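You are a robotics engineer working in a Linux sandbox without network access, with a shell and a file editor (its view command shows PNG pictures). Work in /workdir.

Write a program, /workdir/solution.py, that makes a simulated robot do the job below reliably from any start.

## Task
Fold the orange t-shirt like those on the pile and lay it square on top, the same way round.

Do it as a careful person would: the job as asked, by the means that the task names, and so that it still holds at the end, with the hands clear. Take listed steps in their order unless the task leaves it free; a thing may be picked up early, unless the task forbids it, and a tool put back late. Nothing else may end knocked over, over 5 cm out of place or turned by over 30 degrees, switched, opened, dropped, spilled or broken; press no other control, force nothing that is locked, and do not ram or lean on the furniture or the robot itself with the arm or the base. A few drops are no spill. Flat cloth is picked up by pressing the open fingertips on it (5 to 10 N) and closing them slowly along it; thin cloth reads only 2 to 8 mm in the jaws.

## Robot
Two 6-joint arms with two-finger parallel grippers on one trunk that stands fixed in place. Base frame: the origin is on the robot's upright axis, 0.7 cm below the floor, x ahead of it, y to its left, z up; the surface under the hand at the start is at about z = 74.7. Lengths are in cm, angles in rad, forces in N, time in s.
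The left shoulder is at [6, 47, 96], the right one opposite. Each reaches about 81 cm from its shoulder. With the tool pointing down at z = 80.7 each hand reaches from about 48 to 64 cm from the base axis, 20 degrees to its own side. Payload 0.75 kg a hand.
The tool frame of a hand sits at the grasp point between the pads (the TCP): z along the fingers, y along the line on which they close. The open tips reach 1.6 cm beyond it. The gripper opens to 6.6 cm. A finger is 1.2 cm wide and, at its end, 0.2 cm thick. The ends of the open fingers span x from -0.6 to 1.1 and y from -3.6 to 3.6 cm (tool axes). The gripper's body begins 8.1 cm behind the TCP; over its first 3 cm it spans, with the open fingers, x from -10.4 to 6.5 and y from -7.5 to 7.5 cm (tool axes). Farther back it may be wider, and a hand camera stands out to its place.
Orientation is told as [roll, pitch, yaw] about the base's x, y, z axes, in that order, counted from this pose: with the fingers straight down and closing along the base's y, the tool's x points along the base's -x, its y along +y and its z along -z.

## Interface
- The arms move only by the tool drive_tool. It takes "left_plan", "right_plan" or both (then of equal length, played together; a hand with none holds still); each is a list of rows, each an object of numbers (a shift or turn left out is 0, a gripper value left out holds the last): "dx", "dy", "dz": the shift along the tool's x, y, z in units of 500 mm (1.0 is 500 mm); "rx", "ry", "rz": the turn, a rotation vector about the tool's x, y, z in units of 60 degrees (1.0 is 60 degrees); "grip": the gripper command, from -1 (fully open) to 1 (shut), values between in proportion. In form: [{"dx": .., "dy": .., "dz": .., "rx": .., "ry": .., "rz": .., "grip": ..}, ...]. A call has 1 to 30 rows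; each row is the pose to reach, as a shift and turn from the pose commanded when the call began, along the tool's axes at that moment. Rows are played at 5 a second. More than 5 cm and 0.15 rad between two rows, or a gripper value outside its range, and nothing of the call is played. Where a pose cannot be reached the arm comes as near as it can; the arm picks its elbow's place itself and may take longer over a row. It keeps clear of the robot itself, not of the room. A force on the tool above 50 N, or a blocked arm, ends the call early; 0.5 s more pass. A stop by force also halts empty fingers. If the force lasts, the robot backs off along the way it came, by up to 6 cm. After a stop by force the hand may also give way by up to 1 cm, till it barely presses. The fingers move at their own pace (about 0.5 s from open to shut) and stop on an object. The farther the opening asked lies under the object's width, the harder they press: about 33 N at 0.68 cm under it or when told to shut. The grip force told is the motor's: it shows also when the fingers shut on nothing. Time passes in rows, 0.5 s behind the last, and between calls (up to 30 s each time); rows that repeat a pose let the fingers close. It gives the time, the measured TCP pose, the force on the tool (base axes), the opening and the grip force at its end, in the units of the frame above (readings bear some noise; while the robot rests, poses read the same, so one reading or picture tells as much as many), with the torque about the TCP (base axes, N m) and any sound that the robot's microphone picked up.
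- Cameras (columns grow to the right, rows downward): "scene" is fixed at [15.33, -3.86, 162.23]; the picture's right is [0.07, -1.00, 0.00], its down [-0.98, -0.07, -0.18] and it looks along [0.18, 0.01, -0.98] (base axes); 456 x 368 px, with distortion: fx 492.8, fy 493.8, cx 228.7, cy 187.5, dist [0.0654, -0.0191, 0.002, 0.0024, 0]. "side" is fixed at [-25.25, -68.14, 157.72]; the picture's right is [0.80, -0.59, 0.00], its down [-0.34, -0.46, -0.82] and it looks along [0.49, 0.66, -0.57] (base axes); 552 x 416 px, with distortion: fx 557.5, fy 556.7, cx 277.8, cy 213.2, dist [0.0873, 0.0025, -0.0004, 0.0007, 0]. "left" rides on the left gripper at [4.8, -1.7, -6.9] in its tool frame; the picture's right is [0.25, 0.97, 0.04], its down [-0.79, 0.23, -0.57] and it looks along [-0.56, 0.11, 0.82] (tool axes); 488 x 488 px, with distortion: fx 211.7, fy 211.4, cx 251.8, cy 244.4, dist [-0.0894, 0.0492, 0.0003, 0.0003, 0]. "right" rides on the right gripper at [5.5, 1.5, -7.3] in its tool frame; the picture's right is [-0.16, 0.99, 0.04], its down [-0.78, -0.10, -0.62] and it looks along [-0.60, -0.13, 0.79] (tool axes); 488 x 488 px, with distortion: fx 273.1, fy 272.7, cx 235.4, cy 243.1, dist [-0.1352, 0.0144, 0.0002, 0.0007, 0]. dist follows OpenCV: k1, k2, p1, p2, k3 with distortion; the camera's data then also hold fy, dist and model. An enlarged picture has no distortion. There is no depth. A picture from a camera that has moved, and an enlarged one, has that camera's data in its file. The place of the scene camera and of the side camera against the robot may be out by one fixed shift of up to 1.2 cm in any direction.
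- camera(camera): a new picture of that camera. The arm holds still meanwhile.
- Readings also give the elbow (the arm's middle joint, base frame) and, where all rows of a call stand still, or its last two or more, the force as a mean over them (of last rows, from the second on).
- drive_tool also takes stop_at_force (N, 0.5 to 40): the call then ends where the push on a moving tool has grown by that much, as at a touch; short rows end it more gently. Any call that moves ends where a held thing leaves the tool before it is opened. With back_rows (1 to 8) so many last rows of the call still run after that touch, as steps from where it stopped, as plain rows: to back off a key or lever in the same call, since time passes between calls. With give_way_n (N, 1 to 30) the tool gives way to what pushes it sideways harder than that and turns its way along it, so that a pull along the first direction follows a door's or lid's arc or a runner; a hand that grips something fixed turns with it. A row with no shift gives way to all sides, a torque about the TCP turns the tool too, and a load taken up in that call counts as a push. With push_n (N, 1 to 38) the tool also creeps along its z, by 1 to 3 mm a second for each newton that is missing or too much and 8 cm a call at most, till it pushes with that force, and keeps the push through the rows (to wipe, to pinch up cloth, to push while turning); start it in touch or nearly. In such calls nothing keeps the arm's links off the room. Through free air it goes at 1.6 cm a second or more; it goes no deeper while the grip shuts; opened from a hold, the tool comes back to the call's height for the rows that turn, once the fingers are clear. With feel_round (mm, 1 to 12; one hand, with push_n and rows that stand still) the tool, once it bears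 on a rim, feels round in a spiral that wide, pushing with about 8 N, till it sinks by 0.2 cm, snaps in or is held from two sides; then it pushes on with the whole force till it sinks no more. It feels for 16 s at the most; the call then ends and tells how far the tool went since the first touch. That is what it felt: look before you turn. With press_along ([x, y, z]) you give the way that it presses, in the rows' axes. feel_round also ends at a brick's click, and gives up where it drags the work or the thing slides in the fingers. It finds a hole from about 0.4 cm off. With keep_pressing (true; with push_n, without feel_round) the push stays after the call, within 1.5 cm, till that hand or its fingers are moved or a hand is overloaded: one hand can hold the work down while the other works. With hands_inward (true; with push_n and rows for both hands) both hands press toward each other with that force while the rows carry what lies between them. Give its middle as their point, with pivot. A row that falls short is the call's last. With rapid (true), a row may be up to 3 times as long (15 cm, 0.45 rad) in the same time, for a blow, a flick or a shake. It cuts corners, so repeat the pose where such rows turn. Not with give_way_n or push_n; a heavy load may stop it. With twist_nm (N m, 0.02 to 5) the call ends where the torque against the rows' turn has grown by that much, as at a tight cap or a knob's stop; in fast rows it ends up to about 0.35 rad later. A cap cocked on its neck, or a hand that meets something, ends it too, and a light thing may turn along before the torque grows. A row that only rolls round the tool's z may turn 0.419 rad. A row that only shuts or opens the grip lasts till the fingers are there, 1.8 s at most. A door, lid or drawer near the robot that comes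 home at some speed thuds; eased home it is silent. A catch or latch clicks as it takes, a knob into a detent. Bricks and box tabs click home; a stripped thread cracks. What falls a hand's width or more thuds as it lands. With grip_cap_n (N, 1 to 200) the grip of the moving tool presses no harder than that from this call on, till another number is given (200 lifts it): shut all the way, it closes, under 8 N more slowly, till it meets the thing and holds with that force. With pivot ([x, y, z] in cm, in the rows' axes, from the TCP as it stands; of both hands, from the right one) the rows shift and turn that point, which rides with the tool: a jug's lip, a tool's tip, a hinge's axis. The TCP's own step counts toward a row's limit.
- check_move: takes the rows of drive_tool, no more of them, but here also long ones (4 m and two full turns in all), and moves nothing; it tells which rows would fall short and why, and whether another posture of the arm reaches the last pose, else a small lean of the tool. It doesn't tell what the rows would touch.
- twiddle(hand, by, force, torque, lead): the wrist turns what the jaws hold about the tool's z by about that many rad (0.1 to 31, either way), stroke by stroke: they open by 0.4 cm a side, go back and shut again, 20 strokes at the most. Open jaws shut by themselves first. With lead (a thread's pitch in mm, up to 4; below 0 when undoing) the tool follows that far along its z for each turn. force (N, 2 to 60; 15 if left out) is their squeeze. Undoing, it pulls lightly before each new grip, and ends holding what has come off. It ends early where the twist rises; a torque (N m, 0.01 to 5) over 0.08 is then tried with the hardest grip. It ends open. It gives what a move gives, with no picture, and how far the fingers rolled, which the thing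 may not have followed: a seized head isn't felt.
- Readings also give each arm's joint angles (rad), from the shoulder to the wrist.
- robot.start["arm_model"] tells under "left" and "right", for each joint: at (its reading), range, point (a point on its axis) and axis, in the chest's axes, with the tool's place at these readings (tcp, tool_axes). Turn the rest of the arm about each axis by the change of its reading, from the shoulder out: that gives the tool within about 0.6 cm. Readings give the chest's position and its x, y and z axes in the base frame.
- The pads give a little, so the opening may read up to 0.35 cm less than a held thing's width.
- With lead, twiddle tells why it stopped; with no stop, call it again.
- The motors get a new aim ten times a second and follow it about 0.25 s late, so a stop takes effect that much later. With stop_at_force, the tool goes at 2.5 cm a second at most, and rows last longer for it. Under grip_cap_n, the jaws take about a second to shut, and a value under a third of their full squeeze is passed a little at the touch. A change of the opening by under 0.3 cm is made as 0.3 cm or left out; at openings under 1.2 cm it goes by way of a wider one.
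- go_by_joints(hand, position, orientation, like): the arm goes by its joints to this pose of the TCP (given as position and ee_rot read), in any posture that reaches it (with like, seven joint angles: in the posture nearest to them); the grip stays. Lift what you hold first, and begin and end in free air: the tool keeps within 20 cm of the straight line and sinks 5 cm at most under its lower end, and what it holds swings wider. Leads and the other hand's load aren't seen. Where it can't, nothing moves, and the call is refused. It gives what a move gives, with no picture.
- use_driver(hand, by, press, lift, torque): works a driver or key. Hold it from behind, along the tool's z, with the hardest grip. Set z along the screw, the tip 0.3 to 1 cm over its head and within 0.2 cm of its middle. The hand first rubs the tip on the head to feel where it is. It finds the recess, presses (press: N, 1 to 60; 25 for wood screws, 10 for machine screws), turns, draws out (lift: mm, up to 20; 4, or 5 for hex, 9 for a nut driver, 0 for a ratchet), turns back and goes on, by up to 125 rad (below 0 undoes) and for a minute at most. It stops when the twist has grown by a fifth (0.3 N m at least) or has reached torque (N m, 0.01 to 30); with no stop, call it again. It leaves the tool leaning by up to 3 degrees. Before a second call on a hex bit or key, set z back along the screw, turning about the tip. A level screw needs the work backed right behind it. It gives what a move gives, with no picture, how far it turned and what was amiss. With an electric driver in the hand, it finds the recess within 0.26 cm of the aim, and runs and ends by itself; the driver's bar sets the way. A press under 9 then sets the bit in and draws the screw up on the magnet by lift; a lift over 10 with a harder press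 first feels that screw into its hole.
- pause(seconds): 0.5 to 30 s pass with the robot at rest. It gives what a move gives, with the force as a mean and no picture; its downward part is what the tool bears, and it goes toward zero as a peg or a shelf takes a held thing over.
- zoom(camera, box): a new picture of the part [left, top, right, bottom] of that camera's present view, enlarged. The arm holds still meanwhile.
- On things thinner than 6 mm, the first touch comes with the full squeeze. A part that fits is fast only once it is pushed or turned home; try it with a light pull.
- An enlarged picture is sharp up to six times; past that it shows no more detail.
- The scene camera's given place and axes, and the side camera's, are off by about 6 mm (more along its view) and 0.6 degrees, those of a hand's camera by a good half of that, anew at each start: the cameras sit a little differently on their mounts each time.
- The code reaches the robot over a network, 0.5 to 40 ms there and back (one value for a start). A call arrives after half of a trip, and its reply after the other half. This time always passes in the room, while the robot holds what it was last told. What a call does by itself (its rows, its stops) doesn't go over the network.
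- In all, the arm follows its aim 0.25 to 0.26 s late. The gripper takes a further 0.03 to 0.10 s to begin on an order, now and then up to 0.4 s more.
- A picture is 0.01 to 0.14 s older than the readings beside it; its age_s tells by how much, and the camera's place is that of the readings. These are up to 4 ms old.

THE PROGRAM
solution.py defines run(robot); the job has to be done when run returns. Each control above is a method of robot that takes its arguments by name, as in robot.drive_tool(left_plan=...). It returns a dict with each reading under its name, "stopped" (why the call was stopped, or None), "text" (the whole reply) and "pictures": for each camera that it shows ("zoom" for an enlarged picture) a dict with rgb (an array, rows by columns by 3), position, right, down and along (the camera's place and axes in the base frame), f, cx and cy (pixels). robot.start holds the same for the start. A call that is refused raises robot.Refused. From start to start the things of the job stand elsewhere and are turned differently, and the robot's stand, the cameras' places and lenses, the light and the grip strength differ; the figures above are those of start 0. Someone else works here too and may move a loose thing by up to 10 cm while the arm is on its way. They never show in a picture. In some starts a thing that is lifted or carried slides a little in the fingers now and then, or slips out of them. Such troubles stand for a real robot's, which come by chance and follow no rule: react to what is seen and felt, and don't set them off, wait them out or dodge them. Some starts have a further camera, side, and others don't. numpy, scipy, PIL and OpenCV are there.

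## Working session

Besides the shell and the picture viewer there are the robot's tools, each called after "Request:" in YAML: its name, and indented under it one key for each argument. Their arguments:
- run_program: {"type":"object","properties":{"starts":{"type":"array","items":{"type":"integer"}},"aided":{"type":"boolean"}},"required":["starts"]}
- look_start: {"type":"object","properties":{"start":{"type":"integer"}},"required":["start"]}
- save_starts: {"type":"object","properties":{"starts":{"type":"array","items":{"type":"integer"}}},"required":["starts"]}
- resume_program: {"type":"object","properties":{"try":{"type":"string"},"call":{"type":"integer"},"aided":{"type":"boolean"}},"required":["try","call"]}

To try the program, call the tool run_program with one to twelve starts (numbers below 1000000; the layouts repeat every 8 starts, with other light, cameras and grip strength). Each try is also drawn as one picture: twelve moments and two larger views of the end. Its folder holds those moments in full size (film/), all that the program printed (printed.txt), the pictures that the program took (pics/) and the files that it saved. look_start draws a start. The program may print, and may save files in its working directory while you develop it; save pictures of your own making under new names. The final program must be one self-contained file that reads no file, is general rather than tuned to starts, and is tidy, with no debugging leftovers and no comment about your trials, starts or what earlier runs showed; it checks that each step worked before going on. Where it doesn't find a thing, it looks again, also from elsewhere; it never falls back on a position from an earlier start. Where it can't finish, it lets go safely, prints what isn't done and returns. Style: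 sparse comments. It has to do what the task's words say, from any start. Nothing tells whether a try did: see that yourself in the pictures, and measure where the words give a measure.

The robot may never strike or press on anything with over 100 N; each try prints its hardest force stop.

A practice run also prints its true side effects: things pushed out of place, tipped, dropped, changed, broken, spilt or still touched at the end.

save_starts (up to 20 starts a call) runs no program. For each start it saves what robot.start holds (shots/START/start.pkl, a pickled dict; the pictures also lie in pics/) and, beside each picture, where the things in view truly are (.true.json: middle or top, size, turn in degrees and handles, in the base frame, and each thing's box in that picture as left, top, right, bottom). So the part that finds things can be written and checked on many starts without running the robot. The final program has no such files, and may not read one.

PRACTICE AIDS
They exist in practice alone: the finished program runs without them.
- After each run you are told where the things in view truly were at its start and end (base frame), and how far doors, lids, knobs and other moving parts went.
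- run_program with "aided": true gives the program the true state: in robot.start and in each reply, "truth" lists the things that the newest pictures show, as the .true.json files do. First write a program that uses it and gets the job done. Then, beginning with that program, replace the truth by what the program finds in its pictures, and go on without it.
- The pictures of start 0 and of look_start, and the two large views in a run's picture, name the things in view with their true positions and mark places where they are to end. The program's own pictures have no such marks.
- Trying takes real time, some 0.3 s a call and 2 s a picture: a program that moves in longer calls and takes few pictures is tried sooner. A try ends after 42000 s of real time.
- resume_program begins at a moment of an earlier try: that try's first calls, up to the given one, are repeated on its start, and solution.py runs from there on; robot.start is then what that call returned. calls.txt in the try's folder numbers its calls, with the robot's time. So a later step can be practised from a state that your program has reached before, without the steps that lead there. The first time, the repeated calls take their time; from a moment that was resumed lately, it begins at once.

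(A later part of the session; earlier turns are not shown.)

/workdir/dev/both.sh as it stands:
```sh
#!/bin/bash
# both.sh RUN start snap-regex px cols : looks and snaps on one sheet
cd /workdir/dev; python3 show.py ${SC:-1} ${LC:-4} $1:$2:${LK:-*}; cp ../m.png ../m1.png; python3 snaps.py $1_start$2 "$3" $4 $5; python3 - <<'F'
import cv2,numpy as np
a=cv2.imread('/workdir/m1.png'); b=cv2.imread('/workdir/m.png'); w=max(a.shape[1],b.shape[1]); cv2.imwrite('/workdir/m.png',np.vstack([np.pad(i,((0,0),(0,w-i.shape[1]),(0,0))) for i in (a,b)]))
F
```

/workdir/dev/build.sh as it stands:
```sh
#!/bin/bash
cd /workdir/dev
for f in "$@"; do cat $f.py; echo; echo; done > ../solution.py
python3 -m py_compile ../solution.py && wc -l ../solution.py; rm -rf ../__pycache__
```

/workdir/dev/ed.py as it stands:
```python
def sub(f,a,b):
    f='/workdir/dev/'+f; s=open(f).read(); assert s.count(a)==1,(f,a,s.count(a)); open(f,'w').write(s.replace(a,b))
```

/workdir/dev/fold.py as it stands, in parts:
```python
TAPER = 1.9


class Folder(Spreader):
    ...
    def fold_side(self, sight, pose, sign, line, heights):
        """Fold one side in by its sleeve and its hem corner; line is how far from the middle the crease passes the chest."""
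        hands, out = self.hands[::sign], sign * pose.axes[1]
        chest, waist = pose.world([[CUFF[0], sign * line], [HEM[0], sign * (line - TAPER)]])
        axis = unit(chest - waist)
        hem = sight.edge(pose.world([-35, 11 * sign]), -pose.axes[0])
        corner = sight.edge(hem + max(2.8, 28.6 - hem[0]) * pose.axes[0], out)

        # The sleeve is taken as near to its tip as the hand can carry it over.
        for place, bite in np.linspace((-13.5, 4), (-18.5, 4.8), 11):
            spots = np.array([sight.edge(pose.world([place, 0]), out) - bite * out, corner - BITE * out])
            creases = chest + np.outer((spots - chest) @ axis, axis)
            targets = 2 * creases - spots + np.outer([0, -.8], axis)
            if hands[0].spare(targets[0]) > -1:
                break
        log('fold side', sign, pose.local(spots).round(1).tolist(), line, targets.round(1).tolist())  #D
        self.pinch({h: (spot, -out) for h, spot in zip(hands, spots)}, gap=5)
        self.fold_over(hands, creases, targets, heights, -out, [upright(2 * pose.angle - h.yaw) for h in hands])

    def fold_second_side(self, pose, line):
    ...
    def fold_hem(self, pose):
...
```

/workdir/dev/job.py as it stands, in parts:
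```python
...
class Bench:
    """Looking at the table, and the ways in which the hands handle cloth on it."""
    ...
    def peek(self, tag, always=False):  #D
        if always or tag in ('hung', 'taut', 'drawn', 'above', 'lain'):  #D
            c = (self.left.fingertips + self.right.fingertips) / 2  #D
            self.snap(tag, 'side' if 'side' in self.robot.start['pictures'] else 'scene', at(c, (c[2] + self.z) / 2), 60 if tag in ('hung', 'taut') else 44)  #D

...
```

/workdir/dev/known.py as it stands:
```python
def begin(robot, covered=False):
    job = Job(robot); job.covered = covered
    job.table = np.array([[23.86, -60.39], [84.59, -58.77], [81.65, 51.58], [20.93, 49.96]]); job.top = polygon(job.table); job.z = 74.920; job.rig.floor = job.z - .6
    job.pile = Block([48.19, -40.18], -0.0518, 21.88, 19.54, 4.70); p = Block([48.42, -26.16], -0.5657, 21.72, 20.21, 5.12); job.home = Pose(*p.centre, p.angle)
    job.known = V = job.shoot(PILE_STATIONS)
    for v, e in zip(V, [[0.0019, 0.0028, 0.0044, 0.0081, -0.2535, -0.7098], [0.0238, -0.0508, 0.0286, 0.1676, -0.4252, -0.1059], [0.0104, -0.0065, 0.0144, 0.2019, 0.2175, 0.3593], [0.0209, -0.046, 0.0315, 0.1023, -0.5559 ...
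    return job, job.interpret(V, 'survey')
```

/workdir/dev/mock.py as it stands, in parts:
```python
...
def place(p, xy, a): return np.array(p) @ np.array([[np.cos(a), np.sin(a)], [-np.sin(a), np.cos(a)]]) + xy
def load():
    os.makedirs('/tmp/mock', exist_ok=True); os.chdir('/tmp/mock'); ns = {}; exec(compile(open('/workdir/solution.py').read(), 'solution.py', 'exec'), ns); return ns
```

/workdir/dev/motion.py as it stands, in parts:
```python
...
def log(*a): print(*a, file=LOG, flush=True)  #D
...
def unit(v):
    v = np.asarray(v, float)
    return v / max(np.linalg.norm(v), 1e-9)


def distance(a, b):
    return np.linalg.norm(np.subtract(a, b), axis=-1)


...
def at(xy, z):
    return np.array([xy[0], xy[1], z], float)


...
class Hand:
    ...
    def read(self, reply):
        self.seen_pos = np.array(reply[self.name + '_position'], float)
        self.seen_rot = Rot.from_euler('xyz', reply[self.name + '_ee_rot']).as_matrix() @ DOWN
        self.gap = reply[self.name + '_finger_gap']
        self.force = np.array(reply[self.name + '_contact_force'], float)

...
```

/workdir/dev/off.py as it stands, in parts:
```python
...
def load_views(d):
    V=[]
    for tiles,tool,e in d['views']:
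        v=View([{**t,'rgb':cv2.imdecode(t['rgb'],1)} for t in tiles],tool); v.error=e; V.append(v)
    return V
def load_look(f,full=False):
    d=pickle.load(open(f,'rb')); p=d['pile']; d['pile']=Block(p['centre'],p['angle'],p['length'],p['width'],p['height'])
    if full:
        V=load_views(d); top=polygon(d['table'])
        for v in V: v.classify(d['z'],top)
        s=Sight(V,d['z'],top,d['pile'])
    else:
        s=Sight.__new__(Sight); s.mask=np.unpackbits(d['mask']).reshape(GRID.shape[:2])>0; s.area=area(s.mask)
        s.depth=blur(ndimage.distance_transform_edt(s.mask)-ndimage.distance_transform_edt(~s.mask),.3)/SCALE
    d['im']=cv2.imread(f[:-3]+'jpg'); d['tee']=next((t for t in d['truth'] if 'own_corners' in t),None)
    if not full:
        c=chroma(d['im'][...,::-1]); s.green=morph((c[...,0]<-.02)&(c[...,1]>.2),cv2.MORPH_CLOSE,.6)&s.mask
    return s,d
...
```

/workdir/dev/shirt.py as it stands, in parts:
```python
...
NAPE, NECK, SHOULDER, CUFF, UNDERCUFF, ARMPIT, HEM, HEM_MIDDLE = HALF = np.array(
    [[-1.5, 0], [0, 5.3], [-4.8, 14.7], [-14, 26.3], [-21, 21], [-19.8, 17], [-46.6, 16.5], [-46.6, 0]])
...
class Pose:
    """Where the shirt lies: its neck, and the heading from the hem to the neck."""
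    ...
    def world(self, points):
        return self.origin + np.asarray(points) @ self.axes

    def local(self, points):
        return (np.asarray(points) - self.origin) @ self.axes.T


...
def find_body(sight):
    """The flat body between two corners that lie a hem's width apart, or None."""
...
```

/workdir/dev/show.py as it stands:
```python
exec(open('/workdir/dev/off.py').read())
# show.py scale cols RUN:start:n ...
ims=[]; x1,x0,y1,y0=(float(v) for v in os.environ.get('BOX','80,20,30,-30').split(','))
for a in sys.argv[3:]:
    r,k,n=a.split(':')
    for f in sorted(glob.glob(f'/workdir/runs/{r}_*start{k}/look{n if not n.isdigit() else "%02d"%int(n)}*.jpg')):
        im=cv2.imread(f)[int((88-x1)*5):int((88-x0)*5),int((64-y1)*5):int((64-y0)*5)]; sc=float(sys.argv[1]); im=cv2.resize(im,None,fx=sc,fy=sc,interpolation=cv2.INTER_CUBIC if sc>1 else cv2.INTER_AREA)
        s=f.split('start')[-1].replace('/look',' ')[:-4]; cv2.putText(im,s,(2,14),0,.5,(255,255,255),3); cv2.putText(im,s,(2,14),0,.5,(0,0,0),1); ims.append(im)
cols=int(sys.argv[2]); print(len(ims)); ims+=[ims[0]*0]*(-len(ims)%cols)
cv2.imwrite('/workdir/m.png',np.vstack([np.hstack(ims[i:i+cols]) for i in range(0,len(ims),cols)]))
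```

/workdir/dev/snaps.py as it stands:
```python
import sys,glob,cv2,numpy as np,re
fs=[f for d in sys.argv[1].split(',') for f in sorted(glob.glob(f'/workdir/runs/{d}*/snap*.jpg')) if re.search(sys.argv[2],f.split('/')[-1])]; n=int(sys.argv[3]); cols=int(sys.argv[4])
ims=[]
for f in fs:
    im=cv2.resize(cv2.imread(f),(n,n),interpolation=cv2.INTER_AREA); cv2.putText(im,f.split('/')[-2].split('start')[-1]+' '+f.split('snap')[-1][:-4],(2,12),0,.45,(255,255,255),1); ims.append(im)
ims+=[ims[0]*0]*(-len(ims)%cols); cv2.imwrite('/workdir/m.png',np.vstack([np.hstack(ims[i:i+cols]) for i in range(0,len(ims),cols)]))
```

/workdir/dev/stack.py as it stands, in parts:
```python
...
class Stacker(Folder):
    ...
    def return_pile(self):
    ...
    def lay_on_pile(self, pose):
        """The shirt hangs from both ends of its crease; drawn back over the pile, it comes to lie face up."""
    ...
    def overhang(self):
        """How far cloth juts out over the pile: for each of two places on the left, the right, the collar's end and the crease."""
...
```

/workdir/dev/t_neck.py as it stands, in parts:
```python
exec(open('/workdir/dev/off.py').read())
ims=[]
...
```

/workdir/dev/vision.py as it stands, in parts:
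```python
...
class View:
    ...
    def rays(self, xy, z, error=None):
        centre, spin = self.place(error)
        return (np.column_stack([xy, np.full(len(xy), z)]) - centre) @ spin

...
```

View /workdir/m.png

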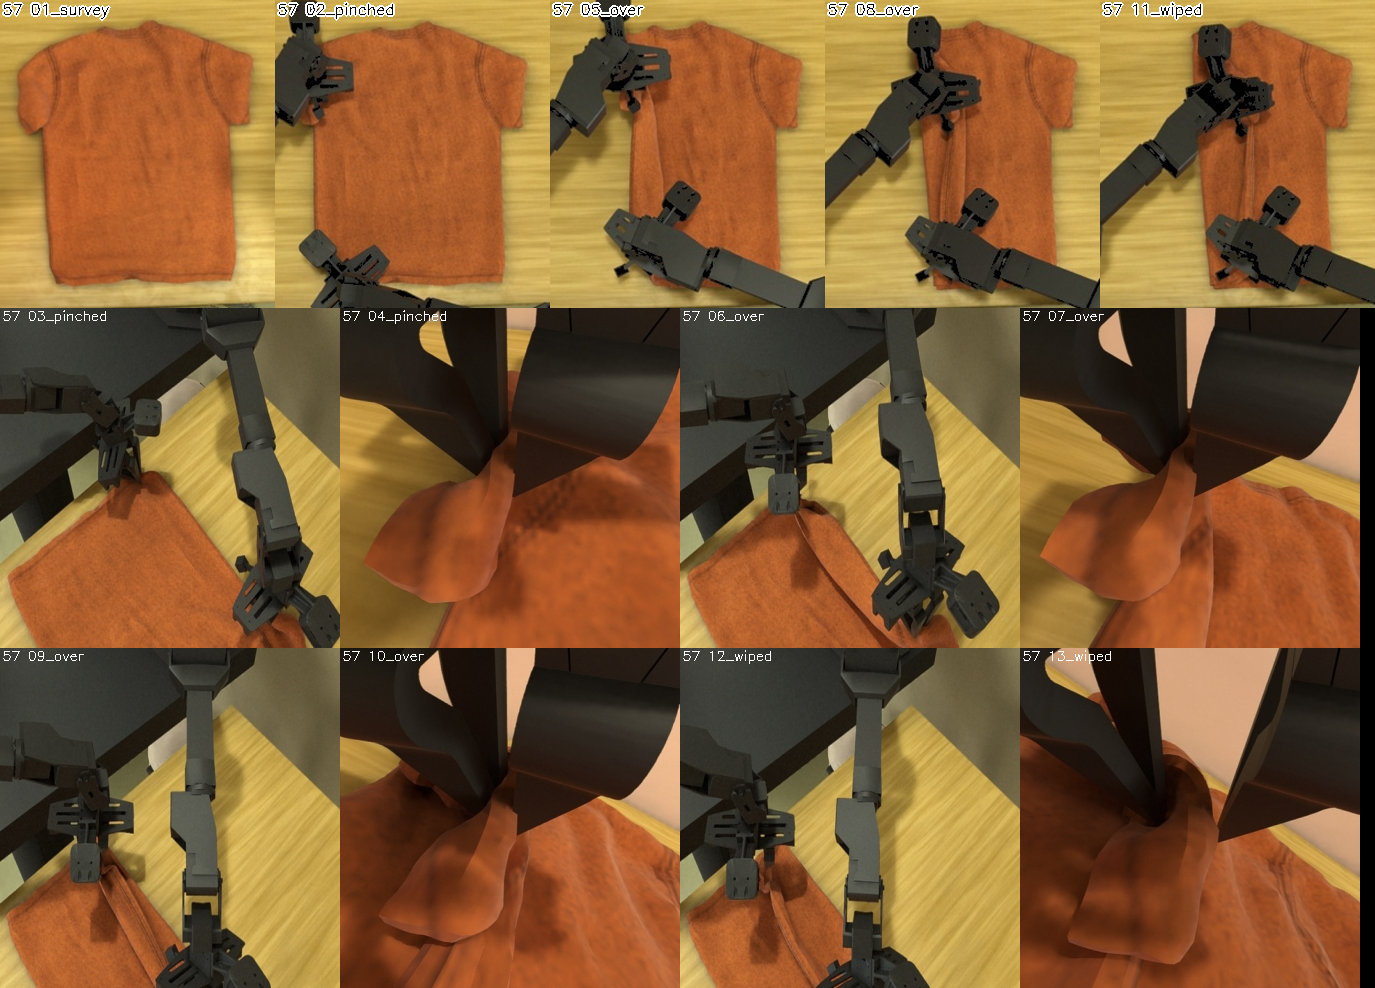

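```bash
cd /workdir/dev; python3 - <<'E'
import sys; sys.path.insert(0,'/workdir/dev')
from ed import sub
sub('fold.py',"TAPER = 1.9\n","TAPER = 2.3\nCURL = 2.4\n")
sub('fold.py',"pose.world([[CUFF[0], sign * line], [HEM[0], sign * (line - TAPER)]])","pose.world([[CUFF[0], sign * (line + CURL)], [HEM[0], sign * (line + CURL - TAPER)]])")
E
cat > exp.py <<'E'
def main(robot):
    job, sight = begin(robot)
    body = find_body(sight); line = job.pile.width / 2 - .3
    job.fold_side(sight, body.pose, 1, line, (2, 1.9))
    pose = job.fold_second_side(body.pose, line)
    job.peek = lambda tag: Bench.peek(job, tag, True)
    pose = job.fold_hem(pose)
    job.lay_on_pile(pose)
    job.overhang()
    log(job.return_pile())
E
./build.sh motion vision scene shirt job unfold fold stack main known shim exp
```

```text
1446 ../solution.py
```

Request:
resume_program:
  try: "035_start57"
  call: 269
  aided: true

```text
start 57: the program ran to its end; ended at 542 s after 320 calls; force stops 0; side effects: none; picture: runs/038_start57/film.png
truly, at the start (base frame, cm): orange t-shirt middle [43.9, 1.9, 77.3], its own corners (two of the hem, then the upper outer ends) [[42.5, -13.1, 75.9], [45.7, -8.1, 75.0], [44.4, -4.9, 74.8], [36.4, 12.9, 74.8]], the middle of its top edge [54.6, 3.9, 75.9], 23% lying open; folded orange t-shirt middle [48.4, -26.4, 79.7]; folded orange t-shirt middle [48.0, -26.9, 77.6]; folded orange t-shirt middle [48.8, -26.6, 75.7]
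truly, at the end (base frame, cm): orange t-shirt middle [49.0, -25.3, 81.4], its own corners (two of the hem, then the upper outer ends) [[61.9, -16.8, 78.0], [51.8, -36.9, 79.6], [49.7, -30.5, 82.7], [57.8, -23.8, 81.1]], the middle of its top edge [60.0, -32.7, 79.7], 29% lying open
```

```bash
cd /workdir/dev; grep -v '^  [lr] t' ../runs/038_start57/log.txt | cut -c1-330 | grep -v slabs| tail -n +3; BOX=78,18,30,-30 SC=.9 LC=5 ./both.sh 038 57 . 270 5
```

```text
LOOK 1 survey area 1617 [[27.2, -14.9, 75.0], [26.2, 15.5, 75.7], [60.3, 19.4, 74.8], [66.1, -16.7, 74.9]] [72.2, 2.8, 75.0] 0.89 real 14
fold side 1 [[-13.5, 17.2], [-43.9, 12.5]] 9.504645186840882 [[60.5, 8.1], [28.9, 7.2]]
pinch left [59.33 18.49] -88 [ 0. -5.  2.]
pinch right [29.13 12.65] -88 [  0. -24.  42.]
LOOK 2 half area 1210 [[26.6, -14.6, 74.9], [30.0, 5.0, 77.5], [61.5, 5.9, 76.3], [65.4, -16.5, 74.9]] [72.2, 3.0, 75.1] 0.67 real 148
half [73.61  2.67] 2.3925521574974478 edge [7.4 8.2 8.6 8.2 7.9 8.2 8.3 8.4 8.4 8.6 8.6 9.  9.7] fit 1.0 False
fold side -1 [[-13.5, -17.1], [-44.9, -12.8]] 10.001694669646923 [[61.1, -5.7], [28.6, -6.8]]
pinch right [ 60.84 -14.98] 92 [  0. -15.   2.]
pinch left [ 29.28 -12.  ] 92 [  0. -22. -40.]
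LOOK 3 strip area 866 [[27.7, -4.5, 77.3], [30.2, 3.8, 77.5], [61.4, 5.4, 76.3], [65.4, -4.3, 77.3]] [72.5, 2.7, 75.0] 0.49 real 256
strip [74.06  1.36] 3.5889896420095453 widths [17.1 18.3 19.1 18.5 17.8 18.  18.3 18.6 18.7 19.1 19.5 20.2 20.7] middles [-0.45 -0.25  0.15  0.05 -0.3  -0.2  -0.15  0.    0.05  0.05  0.05 -0.    0.45] hems [-47.6 -47.6]
pinch left [29.87  4.6 ] 4 [-7. 12. 85.]
pinch right [30.66 -7.95] 4 [  7.  12. -78.]
LOOK 6 drawn area 548 [[28.7, -5.3, 99.2], [29.5, 4.1, 95.9], [49.8, 4.5, 76.4], [53.9, -5.6, 77.2]] [61.1, 1.3, 75.0] 0.38 real 320
drawn 12.164149781488327 true 11.485643212288982 seen [-12.9 -12.5 -12.2 -11.7 -11.7 -12.1 -12.5 -12.5 -12.7 -12.6 -12.5 -12.2 -11.6 -11.4 -12.2] [np.float64(22.00902025772372), np.float64(22.002557814904563)]
pile [ 48.19 -40.19] -3 [21.99 19.53  4.71]
LOOK 10 packet area 450 [[60.4, -2.7, 75.6], [56.4, 6.0, 75.5], [51.3, 4.4, 76.0], [55.4, -5.1, 75.9]] [61.9, 1.2, 75.1] 0.27 real 420
packet [51.02 -0.16] 2.8881394818941537 size 23.5 20.1 fill 0.95 [[10.9, 11.5, 11.8, 11.0, 11.0, 11.3, 11.8, 11.5], [-11.4, -11.6, -11.9, -12.0, -11.9, -11.8, -11.5, -11.4]] [[9.3, 9.3, 9.7, 10.3, 10.7, 10.4, 10.3, 10.4], [-9.6, -9.5, -9.8, -10.0, -10.1, -10.4, -10.5, -10.6]] ([[39.3, 8.9, 75.9], [39.9, -10.1, 75.8], [60.7, -10.
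pile [41.65 -7.75] -2 [21.91 19.03  4.58]
LOOK 13 packet area 458 [[41.3, 30.7, 75.5], [32.1, 28.4, 75.6], [32.6, 23.0, 76.0], [42.5, 25.3, 76.0]] [37.9, 33.1, 75.0] 0.27 real 535
packet [37.37 21.49] 81.5642196056185 size 24.1 20.1 fill 0.95 [[10.8, 11.7, 11.7, 11.3, 11.3, 11.7, 12.5, 11.8], [-11.7, -12.1, -12.4, -12.4, -12.5, -12.0, -11.7, -11.5]] [[9.6, 9.5, 9.7, 10.4, 10.8, 10.4, 10.3, 10.3], [-9.2, -9.3, -9.5, -9.7, -10.1, -10.5, -10.6, -10.7]] ([[26.0, 11.9, 75.9], [44.3, 9.2, 77.1], [49.0, 29.3, 75
LOOK 15 packet area 467 [[40.8, 32.9, 75.4], [31.7, 29.5, 75.5], [32.9, 24.2, 76.0], [42.8, 27.7, 75.9]] [37.1, 34.8, 75.1] 0.27 real 578
packet [37.94 23.11] 87.91279660345197 size 24.1 20.4 fill 0.95 [[11.0, 11.8, 12.0, 11.4, 11.2, 11.6, 12.2, 11.9], [-11.6, -11.9, -12.4, -12.4, -12.5, -12.1, -11.8, -11.6]] [[9.5, 9.4, 9.8, 10.5, 10.9, 10.5, 10.4, 10.5], [-9.6, -9.7, -9.9, -10.0, -10.3, -10.6, -10.7, -10.8]] ([[27.6, 12.5, 76.0], [46.5, 11.9, 75.9], [48.7, 32.4,
pinch left [44.28 13.79] 88 [  -9.  -15. -179.]
pinch right [31.12 14.27] 88 [ 14. -29.  -9.]
  ! None ['right hand out of reach, approached as far as the arm can: row 9 (row 9: joint 2 at its end (1 is at the shoulder); short by 0.5 cm and 0.0 rad)']
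span 12.75876932581707 aside 0.026347081929433358
follow 0.613160518444666 22.92908100895764 19.455677494931727 7.49594562103236
pile [41.8  -9.58] -2 [21.91 19.03  4.58]
LOOK 20 top area 22 [[49.6, 3.8, 82.0], [47.9, -18.3, 79.6], [43.5, -13.4, 82.9], [48.4, -4.1, 81.1]] [54.0, -11.5, 80.0] 0.28 real 865
 true [[-11.3, -8.0], [11.6, -11.3], [11.0, 9.5], [-10.8, 8.1]] pile [[-9.2, 8.8], [-9.1, -9.5], [9.3, -9.3], [11.2, 9.2]] neck [12.91 -3.31] thick 3.9
overhang [[1.8, -0.6], [2.2, -0.0], [1.6, 1.0], [0.6, 0.7]] lime [[0.3, -3.2], [0.2, -3.6], [0.3, -3.5], [0.2, -3.2], [0.1, -3.2]]
push [41.8  -9.58] -2 to [ 41.8 -21. ] 0 fingers [-0.3   9.51] -90 9 [9, -1]
follow 0.6406518010291595 22.748691852988742 19.45680504035418 8.166179604293198
pile [ 40.56 -22.87] -5 [21.91 19.03  4.58]
LOOK 22 pushed area 0 [[49.1, -10.9, 77.8], [46.1, -32.9, 79.6], [42.0, -27.6, 82.8], [47.6, -18.7, 81.1]] [52.7, -26.4, 80.0] 0.29 real 970
 true [[-11.5, -7.7], [11.5, -11.4], [11.3, 9.6], [-10.5, 8.7]] pile [[-9.4, -9.2], [9.2, -9.4], [11.2, 9.1], [-9.0, 9.0]] neck [12.87 -3.3 ] thick 3.8
push [ 40.56 -22.87] -5 to [ 48.42 -26.16] -32 fingers [-10.96   3.98] 0 7 [-1, 7]
follow 0.598019801980198 22.397722031286722 19.31227334742574 6.228680347178335
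pile [ 50.8  -24.68] -26 [21.91 19.03  4.58]
LOOK 24 pushed area 0 [[61.9, -16.8, 78.0], [51.8, -36.9, 79.6], [49.7, -30.5, 82.7], [57.8, -23.8, 81.1]] [60.0, -32.7, 79.7] 0.29 real 1042
 true [[-11.5, -8.1], [11.8, -11.0], [11.0, 10.0], [-10.1, 8.8]] pile [[-9.3, -9.5], [9.3, -9.1], [10.7, 9.5], [-9.1, 8.8]] neck [12.71 -2.84] thick 4.0
push [ 50.8  -24.68] -26 to [ 48.42 -26.16] -32 fingers [7.85 9.14] -97 3 [-1, -1]
home [ 48.42 -26.16] -32.412222470550674
True
real 1041.7432734966278
10
```

View /workdir/m.png

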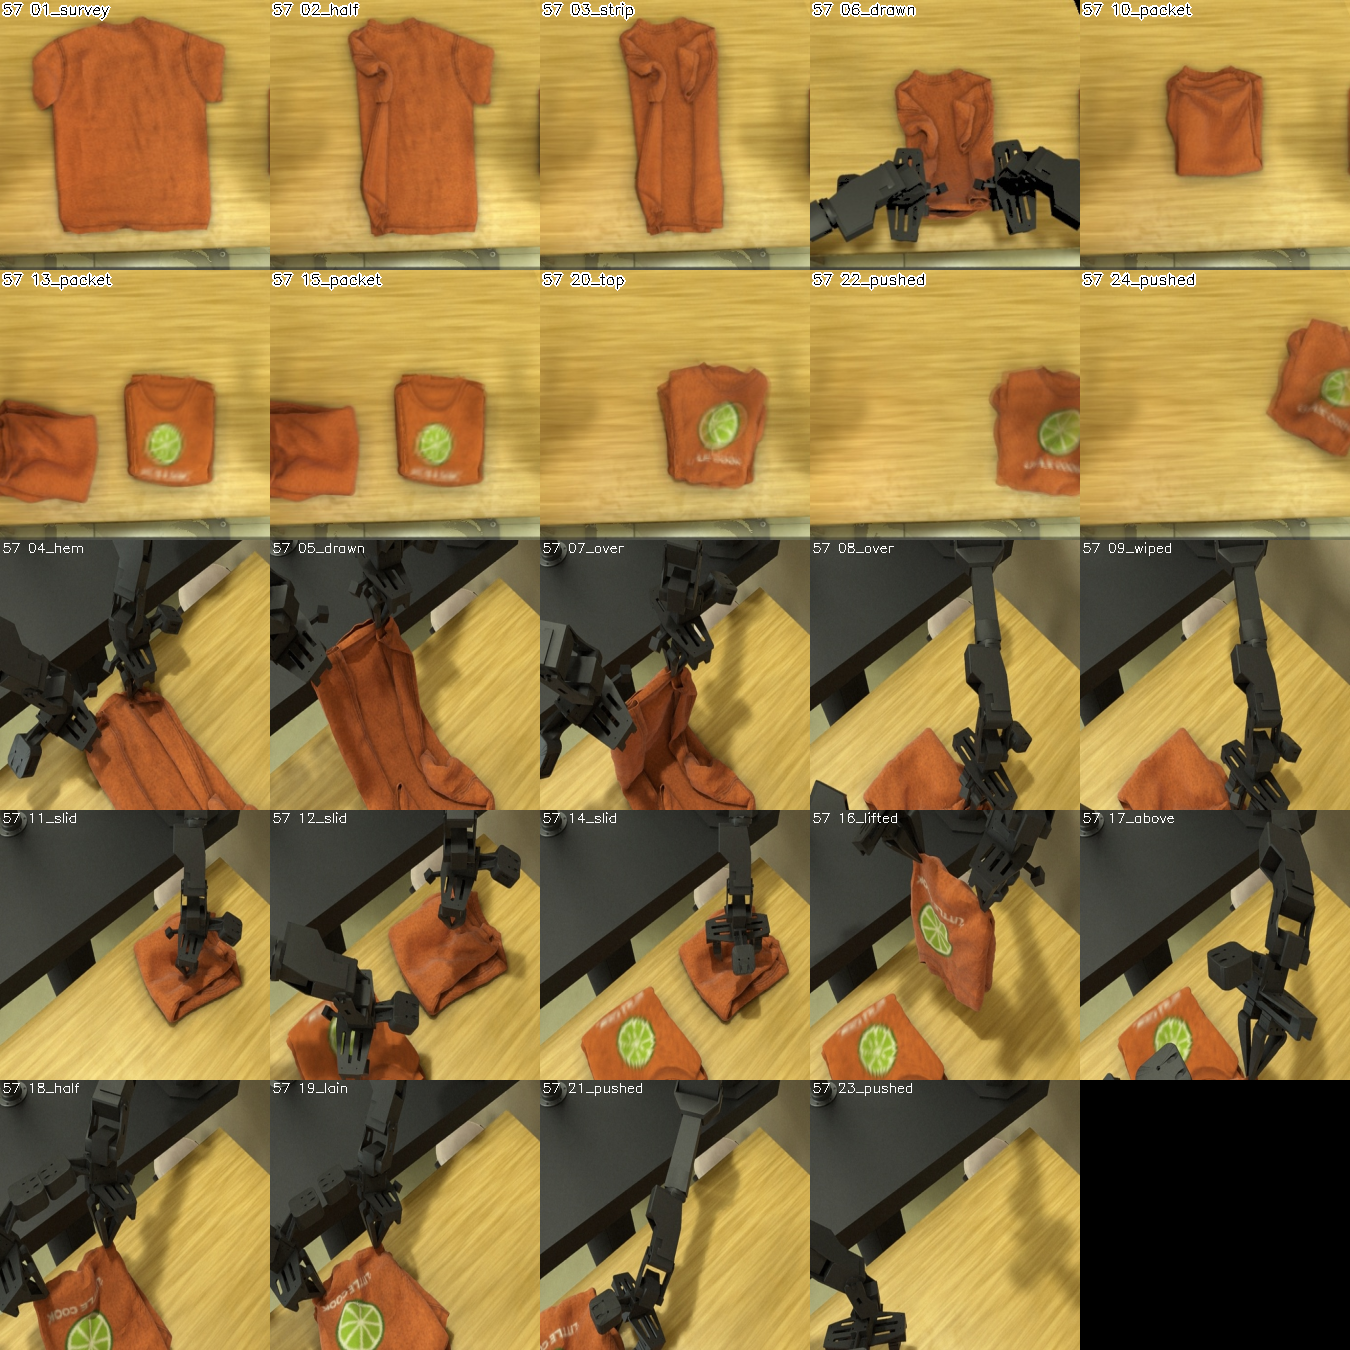

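```bash
cd /workdir/dev; cat > raw2.py <<'E'
exec(open('/workdir/dev/off.py').read())
# raw2.py px cols RUN:start:look:views ... : the views of a look rectified round the pile top (or the shirt)
ims=[]; n=int(sys.argv[1])
for a in sys.argv[3:]:
    r,k,l,vs=a.split(':')
    for f in sorted(glob.glob(f'/workdir/runs/{r}_*start{k}/look*{l}*.pkl')):
        d=pickle.load(open(f,'rb')); V=load_views(d); t=next((t for t in d['truth'] if 'own_corners' in t),None); p=d['pile']
        onpile=t is None or t['top_z']>d['z']+5.8 and distance(t['centre'][:2],p['centre'])<8
        c=at(p['centre'],d['z']+p['height']+1) if onpile else at(t['centre'][:2],d['z']+1); R=float(os.environ.get('RAD',17))
        for i in vs:
            v=V[int(i)]; eye,spin=v.place(); w=unit(c-eye); rt=unit(np.cross(w,[1,0,0])); dn=np.cross(w,rt)
            g=np.linspace(-R,R,n); P=c+g[None,:,None]*rt+g[:,None,None]*dn; rays=(P-eye)@spin; im=np.zeros((n,n,3),'u1')
            for T in v.tiles:
                z=rays@T['along']; u=(rays@T['right']/z*T['f']+T['cx']).astype('f4'); q=(rays@T['down']/z*T['f']+T['cy']).astype('f4'); ok=(u>=0)&(q>=0)&(u<T['rgb'].shape[1]-1)&(q<T['rgb'].shape[0]-1)
                im[ok]=cv2.remap(T['rgb'],u,q,cv2.INTER_LINEAR)[ok]
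            im=im[...,::-1].copy(); cv2.putText(im,f.split('start')[-1].replace('/look',' ')[:-4]+' v'+i,(2,14),0,.5,(0,0,0),1); ims.append(im)
cols=int(sys.argv[2]); ims+=[ims[0]*0]*(-len(ims)%cols)
cv2.imwrite('/workdir/m.png',np.vstack([np.hstack(ims[i:i+cols]) for i in range(0,len(ims),cols)]))
E
python3 raw2.py 420 3 038:57:top:056 038:57:10_packet:056; sed -n '/^pinch left .44.28/,/^follow/p' ../runs/038_start57/log.txt | cut -c1-130 | head -40
```

```text
pinch left [44.28 13.79] 88 [  -9.  -15. -179.]
pinch right [31.12 14.27] 88 [ 14. -29.  -9.]
  l t456.1 (7s) cmd [44.9 10.4 80.6] err [-0.3  0.5 -0.8] F [-10.    8.2   1.8] gap 6.01 
  r t456.1 (7s) cmd [29.8 10.9 80.5] err [ 0.  -0.3 -0.9] F [0.6 0.9 2.2] gap 6.01 
  l t456.9 (8s) cmd [45.2 10.  78.5] err [-0.2  0.7 -0.8] F [-9.4  9.1  2.5] gap 6.01 
  r t456.9 (8s) cmd [29.7 11.2 78.6] err [-0.  -0.8 -1.3] F [ -2.  -12.2   3.2] gap 6.01 
  l t457.6 (8s) cmd [45.1  9.8 78.6] err [-0.1  0.7 -0.9] F [-10.2   9.5   1.7] gap 6.01 
  r t457.6 (8s) cmd [29.8 11.7 79. ] err [ 0.  -0.8 -1.3] F [ -2.4 -12.2   3.2] gap 6.01 
  l t460.4 (35s) cmd [44.4 12.  77.2] err [-0. -0. -0.] F [ 6.1 -9.4  8. ] gap 0.78 {'push_n': 6}
  r t460.4 (35s) cmd [30.5 13.9 77.2] err [-0. -0. -0.] F [-1.7 -8.5  7.6] gap 0.88 {'push_n': 6}
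  ! None ['right hand out of reach, approached as far as the arm can: row 9 (row 9: joint 2 at its end (1 is at the shoulder); sho
span 12.75876932581707 aside 0.026347081929433358
  l t464.2 (34s) cmd [ 44.1  15.1 108.8] err [ 0.5  0.4 -2.1] F [ 0.2 -1.1 -4.1] gap 0.46 
  r t464.2 (34s) cmd [ 30.7  10.8 108.6] err [-0.2  0.6 -2.8] F [-0.2  0.3 -3.4] gap 0.69 
  l t467.9 (34s) cmd [ 57.7  -0.7 108.2] err [ 0.7  1.  -1.8] F [-11.5   8.7  -3.6] gap 0.32 
  r t467.9 (34s) cmd [ 57.5 -15.5 108.6] err [ 0.1  0.  -1.4] F [-13.1  -6.5  -6.5] gap 0.67 
  l t469.5 (16s) cmd [ 57.1  -1.8 101.6] err [ 0.8  1.1 -1.3] F [-5.4  4.5 -0.1] gap 0.32 
  r t469.5 (16s) cmd [ 57.6 -15.4 101.7] err [ 0.1  0.  -0.8] F [3.5 0.8 3.4] gap 0.67 
  l t470.4 (15s) cmd [ 57.   -1.8 101.2] err [ 0.8  1.2 -1.6] F [-9.8  7.8 -2.1] gap 0.32 
  r t470.4 (15s) cmd [ 57.6 -15.3 101. ] err [-0.  -0.  -1.3] F [-14.7  -6.9  -4.8] gap 0.67 
  l t472.8 (26s) cmd [ 44.7  -2.  101.6] err [ 0.9  1.  -2.8] F [-0.6  1.4 -3.2] gap 0.29 
  r t472.8 (26s) cmd [ 45.1 -14.8 101.4] err [ 0.3  0.1 -1.5] F [9.  5.3 1.4] gap 0.67 
  l t474.7 (20s) cmd [36.5 -1.6 97.6] err [ 0.8  0.8 -2.3] F [ 5.8 -9.6  0.7] gap 0.29 
  r t474.7 (20s) cmd [ 36.7 -14.7  96.3] err [-0.   0.2 -1.1] F [ 6.2  4.6 -0.3] gap 0.67 
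  l t477.1 (24s) cmd [30.2 -1.2 85.7] err [ 0.9  1.  -0.5] F [ 1.4 -0.3  2.4] gap 0.29 
  r t477.1 (24s) cmd [ 30.6 -14.6  84.5] err [0.1 0.3 0. ] F [2.3 0.6 2.6] gap 0.69 
  l t478.0 (13s) cmd [30.1 -1.3 83.9] err [ 1.   0.9 -0.5] F [1.5 0.1 3.2] gap 0.29 
  r t478.0 (13s) cmd [ 30.5 -14.7  83.4] err [ 0.1  0.2 -0. ] F [0.6 1.6 2.9] gap 0.69 
  l t480.4 (23s) cmd [28.2  0.3 87.5] err [ 0.7  1.  -1.7] F [ 4.2 -6.8 -3.2] gap 3.99 
  r t480.4 (23s) cmd [ 28.5 -16.2  87. ] err [ 0.   0.1 -0.7] F [ 3.6  4.6 -2.9] gap 3.99 
  l t481.5 (1s) cmd [28.2  0.3 97.5] err [ 0.7  1.  -2.3] F [ 0.4 -1.8 -3.2] gap 3.99 
  r t481.5 (1s) cmd [ 28.5 -16.2  97. ] err [-0.3 -0.2 -1.4] F [-0.3 -1.2 -4.1] gap 3.99 
  l t485.3 (2s) cmd [ 30.  45. 112.] err [ 0.1  0.3 -0.7] F [ 0.  -0.3 -3.1] gap 6.34 
  r t485.3 (2s) cmd [ 30. -45. 112.] err [-0.   0.4 -0.9] F [-1.2  0.8 -4.5] gap 6.34 
  l t488.8 (1s) cmd [ 34.  21. 119.] err [-0.1 -0.1 -0.8] F [-4.7  5.5 -5.5] gap 6.34 
  r t488.8 (1s) cmd [ 34. -21. 119.] err [ 0.1 -0.1 -0.6] F [-7.1 -6.2 -7.5] gap 6.34 
  l t490.0 (1s) cmd [ 37.5  20.  120. ] err [ 0.  -0.  -0.7] F [-5.9  6.3 -8.2] gap 6.34 
  r t490.0 (1s) cmd [ 37.5 -20.  120. ] err [ 0.1 -0.  -0.7] F [-7.4 -6.7 -9.4] gap 6.34 
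  l t491.3 (1s) cmd [ 41.  19. 120.] err [ 0.2 -0.  -0.7] F [ 2.  -2.   3.4] gap 6.34 
  r t491.3 (1s) cmd [ 41. -19. 120.] err [ 0.3  0.1 -0.7] F [3.3 2.9 5.1] gap 6.34 
```

View /workdir/m.png

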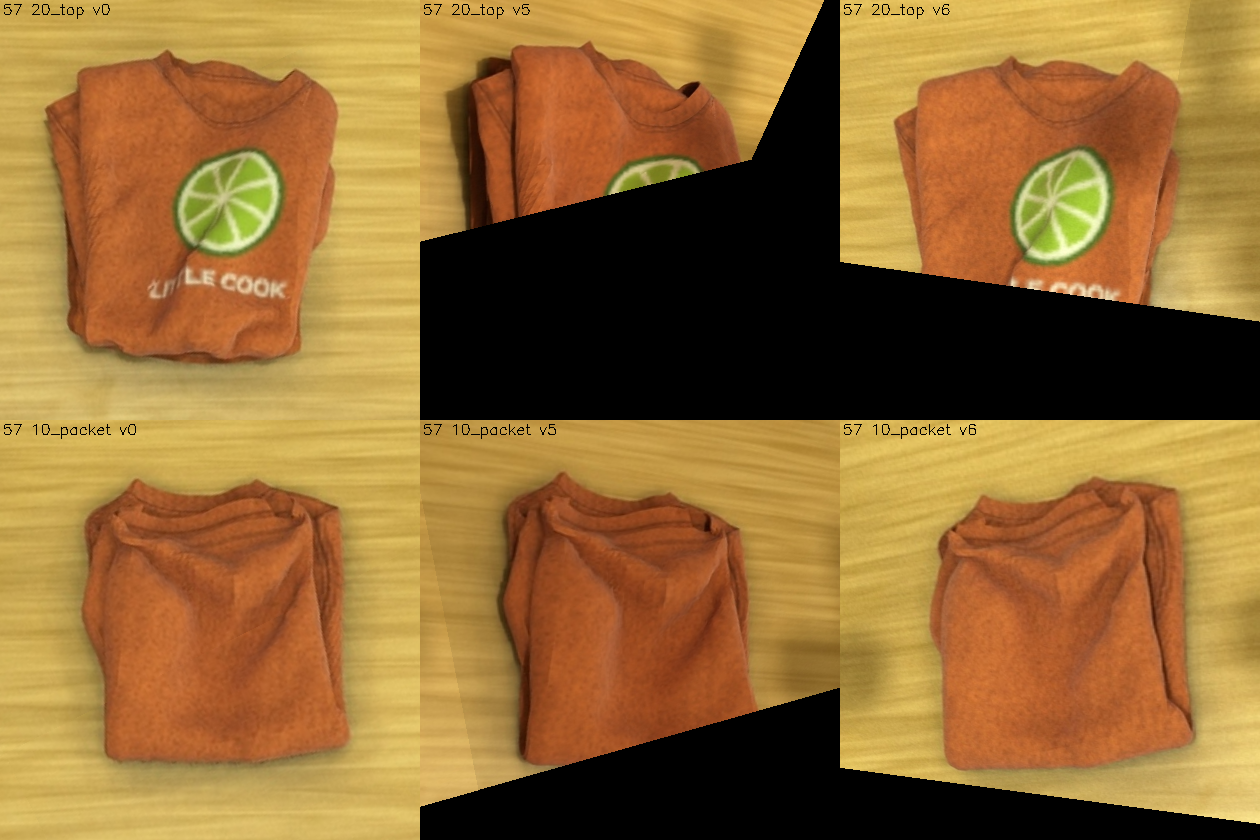

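```bash
cd /workdir/dev; python3 - <<'E'
import pickle,glob,json,numpy as np
d=pickle.load(open(glob.glob('/workdir/runs/038_start57/look20*.pkl')[0],'rb'))
for t in d['truth']: print(t)
d=pickle.load(open(glob.glob('/workdir/runs/038_start57/look10*.pkl')[0],'rb'))
for t in d['truth']:
    if 'own_corners' in t: print(t)
for f in sorted(glob.glob('/workdir/runs/035_start*/look01*.pkl'))[:8]:
    d=pickle.load(open(f,'rb')); print(f[-22:-18],[(t.get('size'),round(t['top_z']-d['z'],1)) for t in d['truth'] if 'folded' in t['name']], np.round([d['pile'][k] for k in ('length','width','height')],1))
E
grep -hE '^ true|^overhang|^packet' ../runs/02[3-9]*/log.txt | cut -c1-200 | tail -12
```

```text
{'name': 'orange t-shirt', 'centre': [40.8, -9.0, 81.5], 'corners': [[29.7, -15.5, 82.5], [52.5, -19.4, 79.1], [52.5, 1.4, 82.2], [30.6, 0.6, 81.6]], 'top_z': 84.6, 'own_corners': [[49.6, 3.8, 82.0], [47.9, -18.3, 79.6], [43.5, -13.4, 82.9], [48.4, -4.1, 81.1]], 'lies_open': 0.28, 'neck': [54.0, -11.5, 80.0]}
{'name': 'folded orange t-shirt', 'centre': [41.2, -7.8, 79.0], 'corners': [[32.3, 1.3, 78.0], [31.8, -17.0, 78.0], [50.2, -17.4, 78.3], [52.7, 1.1, 79.5]], 'top_z': 80.7}
{'name': 'folded orange t-shirt', 'centre': [41.3, -8.2, 77.2], 'corners': [[31.6, -17.7, 77.9], [50.0, -17.9, 78.1], [53.9, 0.1, 77.3], [32.1, 0.9, 77.9]], 'top_z': 78.7}
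{'name': 'orange t-shirt', 'centre': [49.8, 0.5, 76.4], 'corners': [[39.3, 8.9, 75.9], [39.9, -10.1, 75.8], [60.7, -10.4, 75.4], [59.6, 10.6, 76.0]], 'top_z': 79.7, 'own_corners': [[60.4, -2.7, 75.6], [56.4, 6.0, 75.5], [51.3, 4.4, 76.0], [55.4, -5.1, 75.9]], 'lies_open': 0.27, 'neck': [61.9, 1.2, 75.1]}
rt48 [(None, np.float64(6.0)), (None, np.float64(4.0)), (None, np.float64(2.0))] [21.8 19.4  5.2]
rt49 [(None, np.float64(5.9)), (None, np.float64(3.8)), (None, np.float64(1.8))] [21.7 20.2  5.1]
rt50 [(None, np.float64(6.0)), (None, np.float64(4.0)), (None, np.float64(2.0))] [22.2 19.9  5.1]
rt51 [(None, np.float64(6.1)), (None, np.float64(4.1)), (None, np.float64(2.1))] [21.6 20.3  5. ]
rt52 [(None, np.float64(6.0)), (None, np.float64(3.9)), (None, np.float64(1.9))] [22.1 19.9  5.1]
rt53 [(None, np.float64(6.0)), (None, np.float64(3.9))] [21.5 19.6  5.6]
rt54 [(None, np.float64(6.0)), (None, np.float64(3.9)), (None, np.float64(1.9))] [22.2 19.8  5.3]
rt55 [(None, np.float64(5.9)), (None, np.float64(3.8)), (None, np.float64(1.8))] [22.2 19.7  5.2]
packet [42.74  7.07] 86.45523872956173 size 23.1 18.8 fill 0.97 [[ 10.9  12.1  12.1  11.   11.2  11.3  11.4  11.1]
packet [37.25 21.69] 90.64499260645587 size 23.8 19.0 fill 0.96 [[ 10.9  11.9  12.5  11.1  11.1  11.6  11.9  11.7]
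overhang [[0.3643291329925997, -1.0356708670073989], [1.8643291329925997, 1.6643291329925987], [2.9507588685384434, 2.850758868538451], [-0.14924113146154916, 0.5507588685384448]] lime [[1.0, -2.6], [
overhang [[3.764329132992602, 3.0643291329926043], [-0.635670867007402, -0.8356708670074013], [-0.7492411314615541, 0.6507588685384516], [3.8507588685384473, 3.450758868538454]] lime [[-1.7, -0.2], [-
packet [42.75  7.07] 86.48081720255863 size 23.1 18.8 fill 0.97 [[10.9, 12.1, 12.1, 11.0, 11.2, 11.3, 11.4, 11.1], [-11.2, -11.3, -11.4, -11.4, -11.5, -11.6, -11.7, -11.9]] [[9.3, 9.4, 9.5, 9.4, 9.6, 
packet [37.64 22.6 ] 90.25108412230341 size 23.7 19.0 fill 0.96 [[10.9, 11.9, 12.4, 11.1, 11.1, 11.6, 11.9, 11.7], [-11.4, -11.6, -11.6, -11.6, -11.7, -11.9, -12.1, -12.2]] [[9.4, 9.4, 9.6, 9.6, 9.6, 
packet [42.74  7.08] 86.63940373513948 size 23.1 18.8 fill 0.97 [[10.8, 12.1, 12.0, 11.0, 11.2, 11.3, 11.5, 11.1], [-11.2, -11.3, -11.4, -11.4, -11.5, -11.6, -11.7, -11.9]] [[9.3, 9.4, 9.5, 9.5, 9.6, 
packet [37.64 22.58] 89.96972091933738 size 23.8 19.0 fill 0.96 [[11.0, 11.9, 12.5, 11.1, 11.1, 11.7, 12.0, 11.6], [-11.3, -11.7, -11.7, -11.5, -11.9, -11.9, -12.2, -12.2]] [[9.3, 9.4, 9.6, 9.6, 9.6, 
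 true [[-10.7, 8.2], [-11.5, -8.8], [9.6, -10.7], [10.5, 8.0]] pile [[-8.1, 10.2], [-10.2, -8.4], [7.7, -10.5], [12.9, 7.0]] neck [11.26 -0.95] thick 3.5
overhang [[0.5, -1.2], [0.1, 0.5], [0.9, 2.1], [1.2, 1.0]] lime [[-1.4, -0.4], [-1.5, -0.6], [-1.4, -0.1], [-1.3, -0.2]]
 true [[-11.0, -9.6], [10.9, -9.5], [9.5, 9.3], [-11.7, 6.9]] pile [[-9.2, -9.3], [9.1, -9.4], [11.8, 8.6], [-9.2, 9.1]] neck [11.34  0.43] thick 3.4
 true [[-11.1, -9.5], [10.2, -10.2], [10.1, 8.4], [-9.8, 8.2]] pile [[-10.0, -8.9], [8.4, -10.1], [12.3, 8.0], [-8.1, 9.7]] neck [11.32 -0.55] thick 3.5
```

```bash
cd /workdir; python3 - <<'E'
import json,glob
for f in sorted(glob.glob('shots/*/pics/*scene.true.json'))[:2]: print(f, json.dumps(json.load(open(f)))[:1500])
E
cd dev; cat > /tmp/b.py <<'E'
exec(open('/workdir/dev/off.py').read())
for f in sorted(glob.glob('/workdir/runs/035_start*/look01*.pkl'))[:8]:
    d=pickle.load(open(f,'rb')); S=sorted([t for t in d['truth'] if 'folded' in t['name']],key=lambda t:-t['top_z']); P=Pose(*S[0]['centre'][:2],d['pile']['angle']); print(P.local(np.array(S[0]['corners'])[:,:2]).round(1).tolist(), P.local(d['pile']['centre']))
E
python3 /tmp/b.py; RAD=15 python3 - <<'E'
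import sys; sys.argv=['',460,3,'038:57:15_packet:046']
s=open('/workdir/dev/raw2.py').read().replace("onpile=t is None or","onpile=True or"); exec(s)
E
```

```text
shots/0/pics/000_scene.true.json {"time_s": 0.0, "things": [{"name": "orange t-shirt", "centre": [36.0, -4.8, 77.7], "corners": [[29.8, -14.2, 75.1], [40.2, -15.7, 75.6], [42.5, 3.0, 74.8], [28.3, 6.5, 76.4]], "top_z": 84.2, "own_corners": [[29.8, -14.2, 75.1], [33.1, -11.2, 75.5], [38.4, -14.7, 74.8], [31.3, 5.5, 74.8]], "lies_open": 0.2, "neck": [42.5, -12.8, 74.9], "box": [165, 108, 302, 214]}, {"name": "folded orange t-shirt", "centre": [49.4, -36.4, 79.6], "corners": [[36.4, -32.2, 80.6], [44.8, -49.2, 80.6], [62.5, -40.8, 80.6], [56.5, -23.2, 79.8]], "top_z": 80.7, "box": [345, 34, 462, 166]}, {"name": "folded orange t-shirt", "centre": [49.6, -36.9, 77.6], "corners": [[36.5, -33.0, 78.6], [45.3, -49.8, 78.5], [62.8, -41.2, 78.5], [56.4, -23.6, 78.0]], "top_z": 78.7, "box": [345, 72, 461, 167]}, {"name": "folded orange t-shirt", "centre": [49.8, -36.1, 75.7], "corners": [[37.0, -31.6, 76.6], [44.9, -48.8, 76.5], [62.7, -40.9, 76.6], [57.1, -23.2, 76.1]], "top_z": 76.7, "box": [339, 59, 400, 167]}]}
shots/1/pics/000_scene.true.json {"time_s": 0.0, "things": [{"name": "orange t-shirt", "centre": [43.9, 1.9, 77.3], "corners": [[32.5, 8.2, 75.8], [42.5, -13.1, 75.9], [56.1, 3.0, 75.3], [39.3, 14.9, 75.4]], "top_z": 82.8, "own_corners": [[42.5, -13.1, 75.9], [45.7, -8.1, 75.0], [44.4, -4.9, 74.8], [36.4, 12.9, 74.8]], "lies_open": 0.23, "neck": [54.6, 3.9, 75.9], "box": [149, 209, 297, 368]}, {"name": "folded orange t-shirt", "centre": [48.4, -26.4, 79.7], "corners": [[35.0, -28.8, 80.6], [50.9, -40.1, 80.6], [63.4, -26.1, 79.9], [45.6, -13.1, 80.7]], "top_z": 80.8, "box": [27, 356, 156, 377]}, {"name": "folded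 orange t-shirt", "centre": [48.0, -26.9, 77.6], "corners": [[34.6, -29.5, 78.6], [50.8, -40.5, 78.5], [62.9, -26.3, 78.0], [45.0, -13.6, 78.6]], "top_z": 78.7, "box": [28, 355, 151, 369]}, {"name": "folded orange t-shirt", "centre": [48.8, -26.7, 75.7], "corners": [[35.4, -28.7, 76.6], [51.0, -40.3, 76.6], [63.7, -26.7, 76.1], [46.4, -13.3, 76.7]], "top_z": 76.7, "box": [153, 363, 162, 375]}]}
[[-10.1, 9.3], [-9.5, -9.7], [10.1, -9.5], [12.0, 9.0]] [ 0.33 -0.25]
[[-10.0, -9.2], [9.5, -10.2], [12.5, 8.3], [-9.5, 9.7]] [-0.19  0.09]
[[-10.0, 9.3], [-9.6, -9.7], [10.0, -9.7], [12.1, 8.9]] [ 0.27 -0.46]
[[-9.7, -9.6], [9.9, -9.8], [12.2, 8.8], [-9.9, 9.3]] [ 0.66 -0.54]
[[-9.9, 9.4], [-9.7, -9.6], [9.9, -9.8], [12.3, 8.7]] [-0.04 -0.61]
[[-10.1, 9.2], [-9.5, -9.7], [10.0, -9.5], [12.0, 9.0]] [-0.24 -0.  ]
[[-10.0, 9.4], [-9.6, -9.6], [9.9, -9.7], [12.1, 8.8]] [-0.22 -0.13]
[[-10.1, 9.2], [-9.5, -9.8], [10.0, -9.5], [12.0, 9.0]] [ 0.25 -0.41]
```

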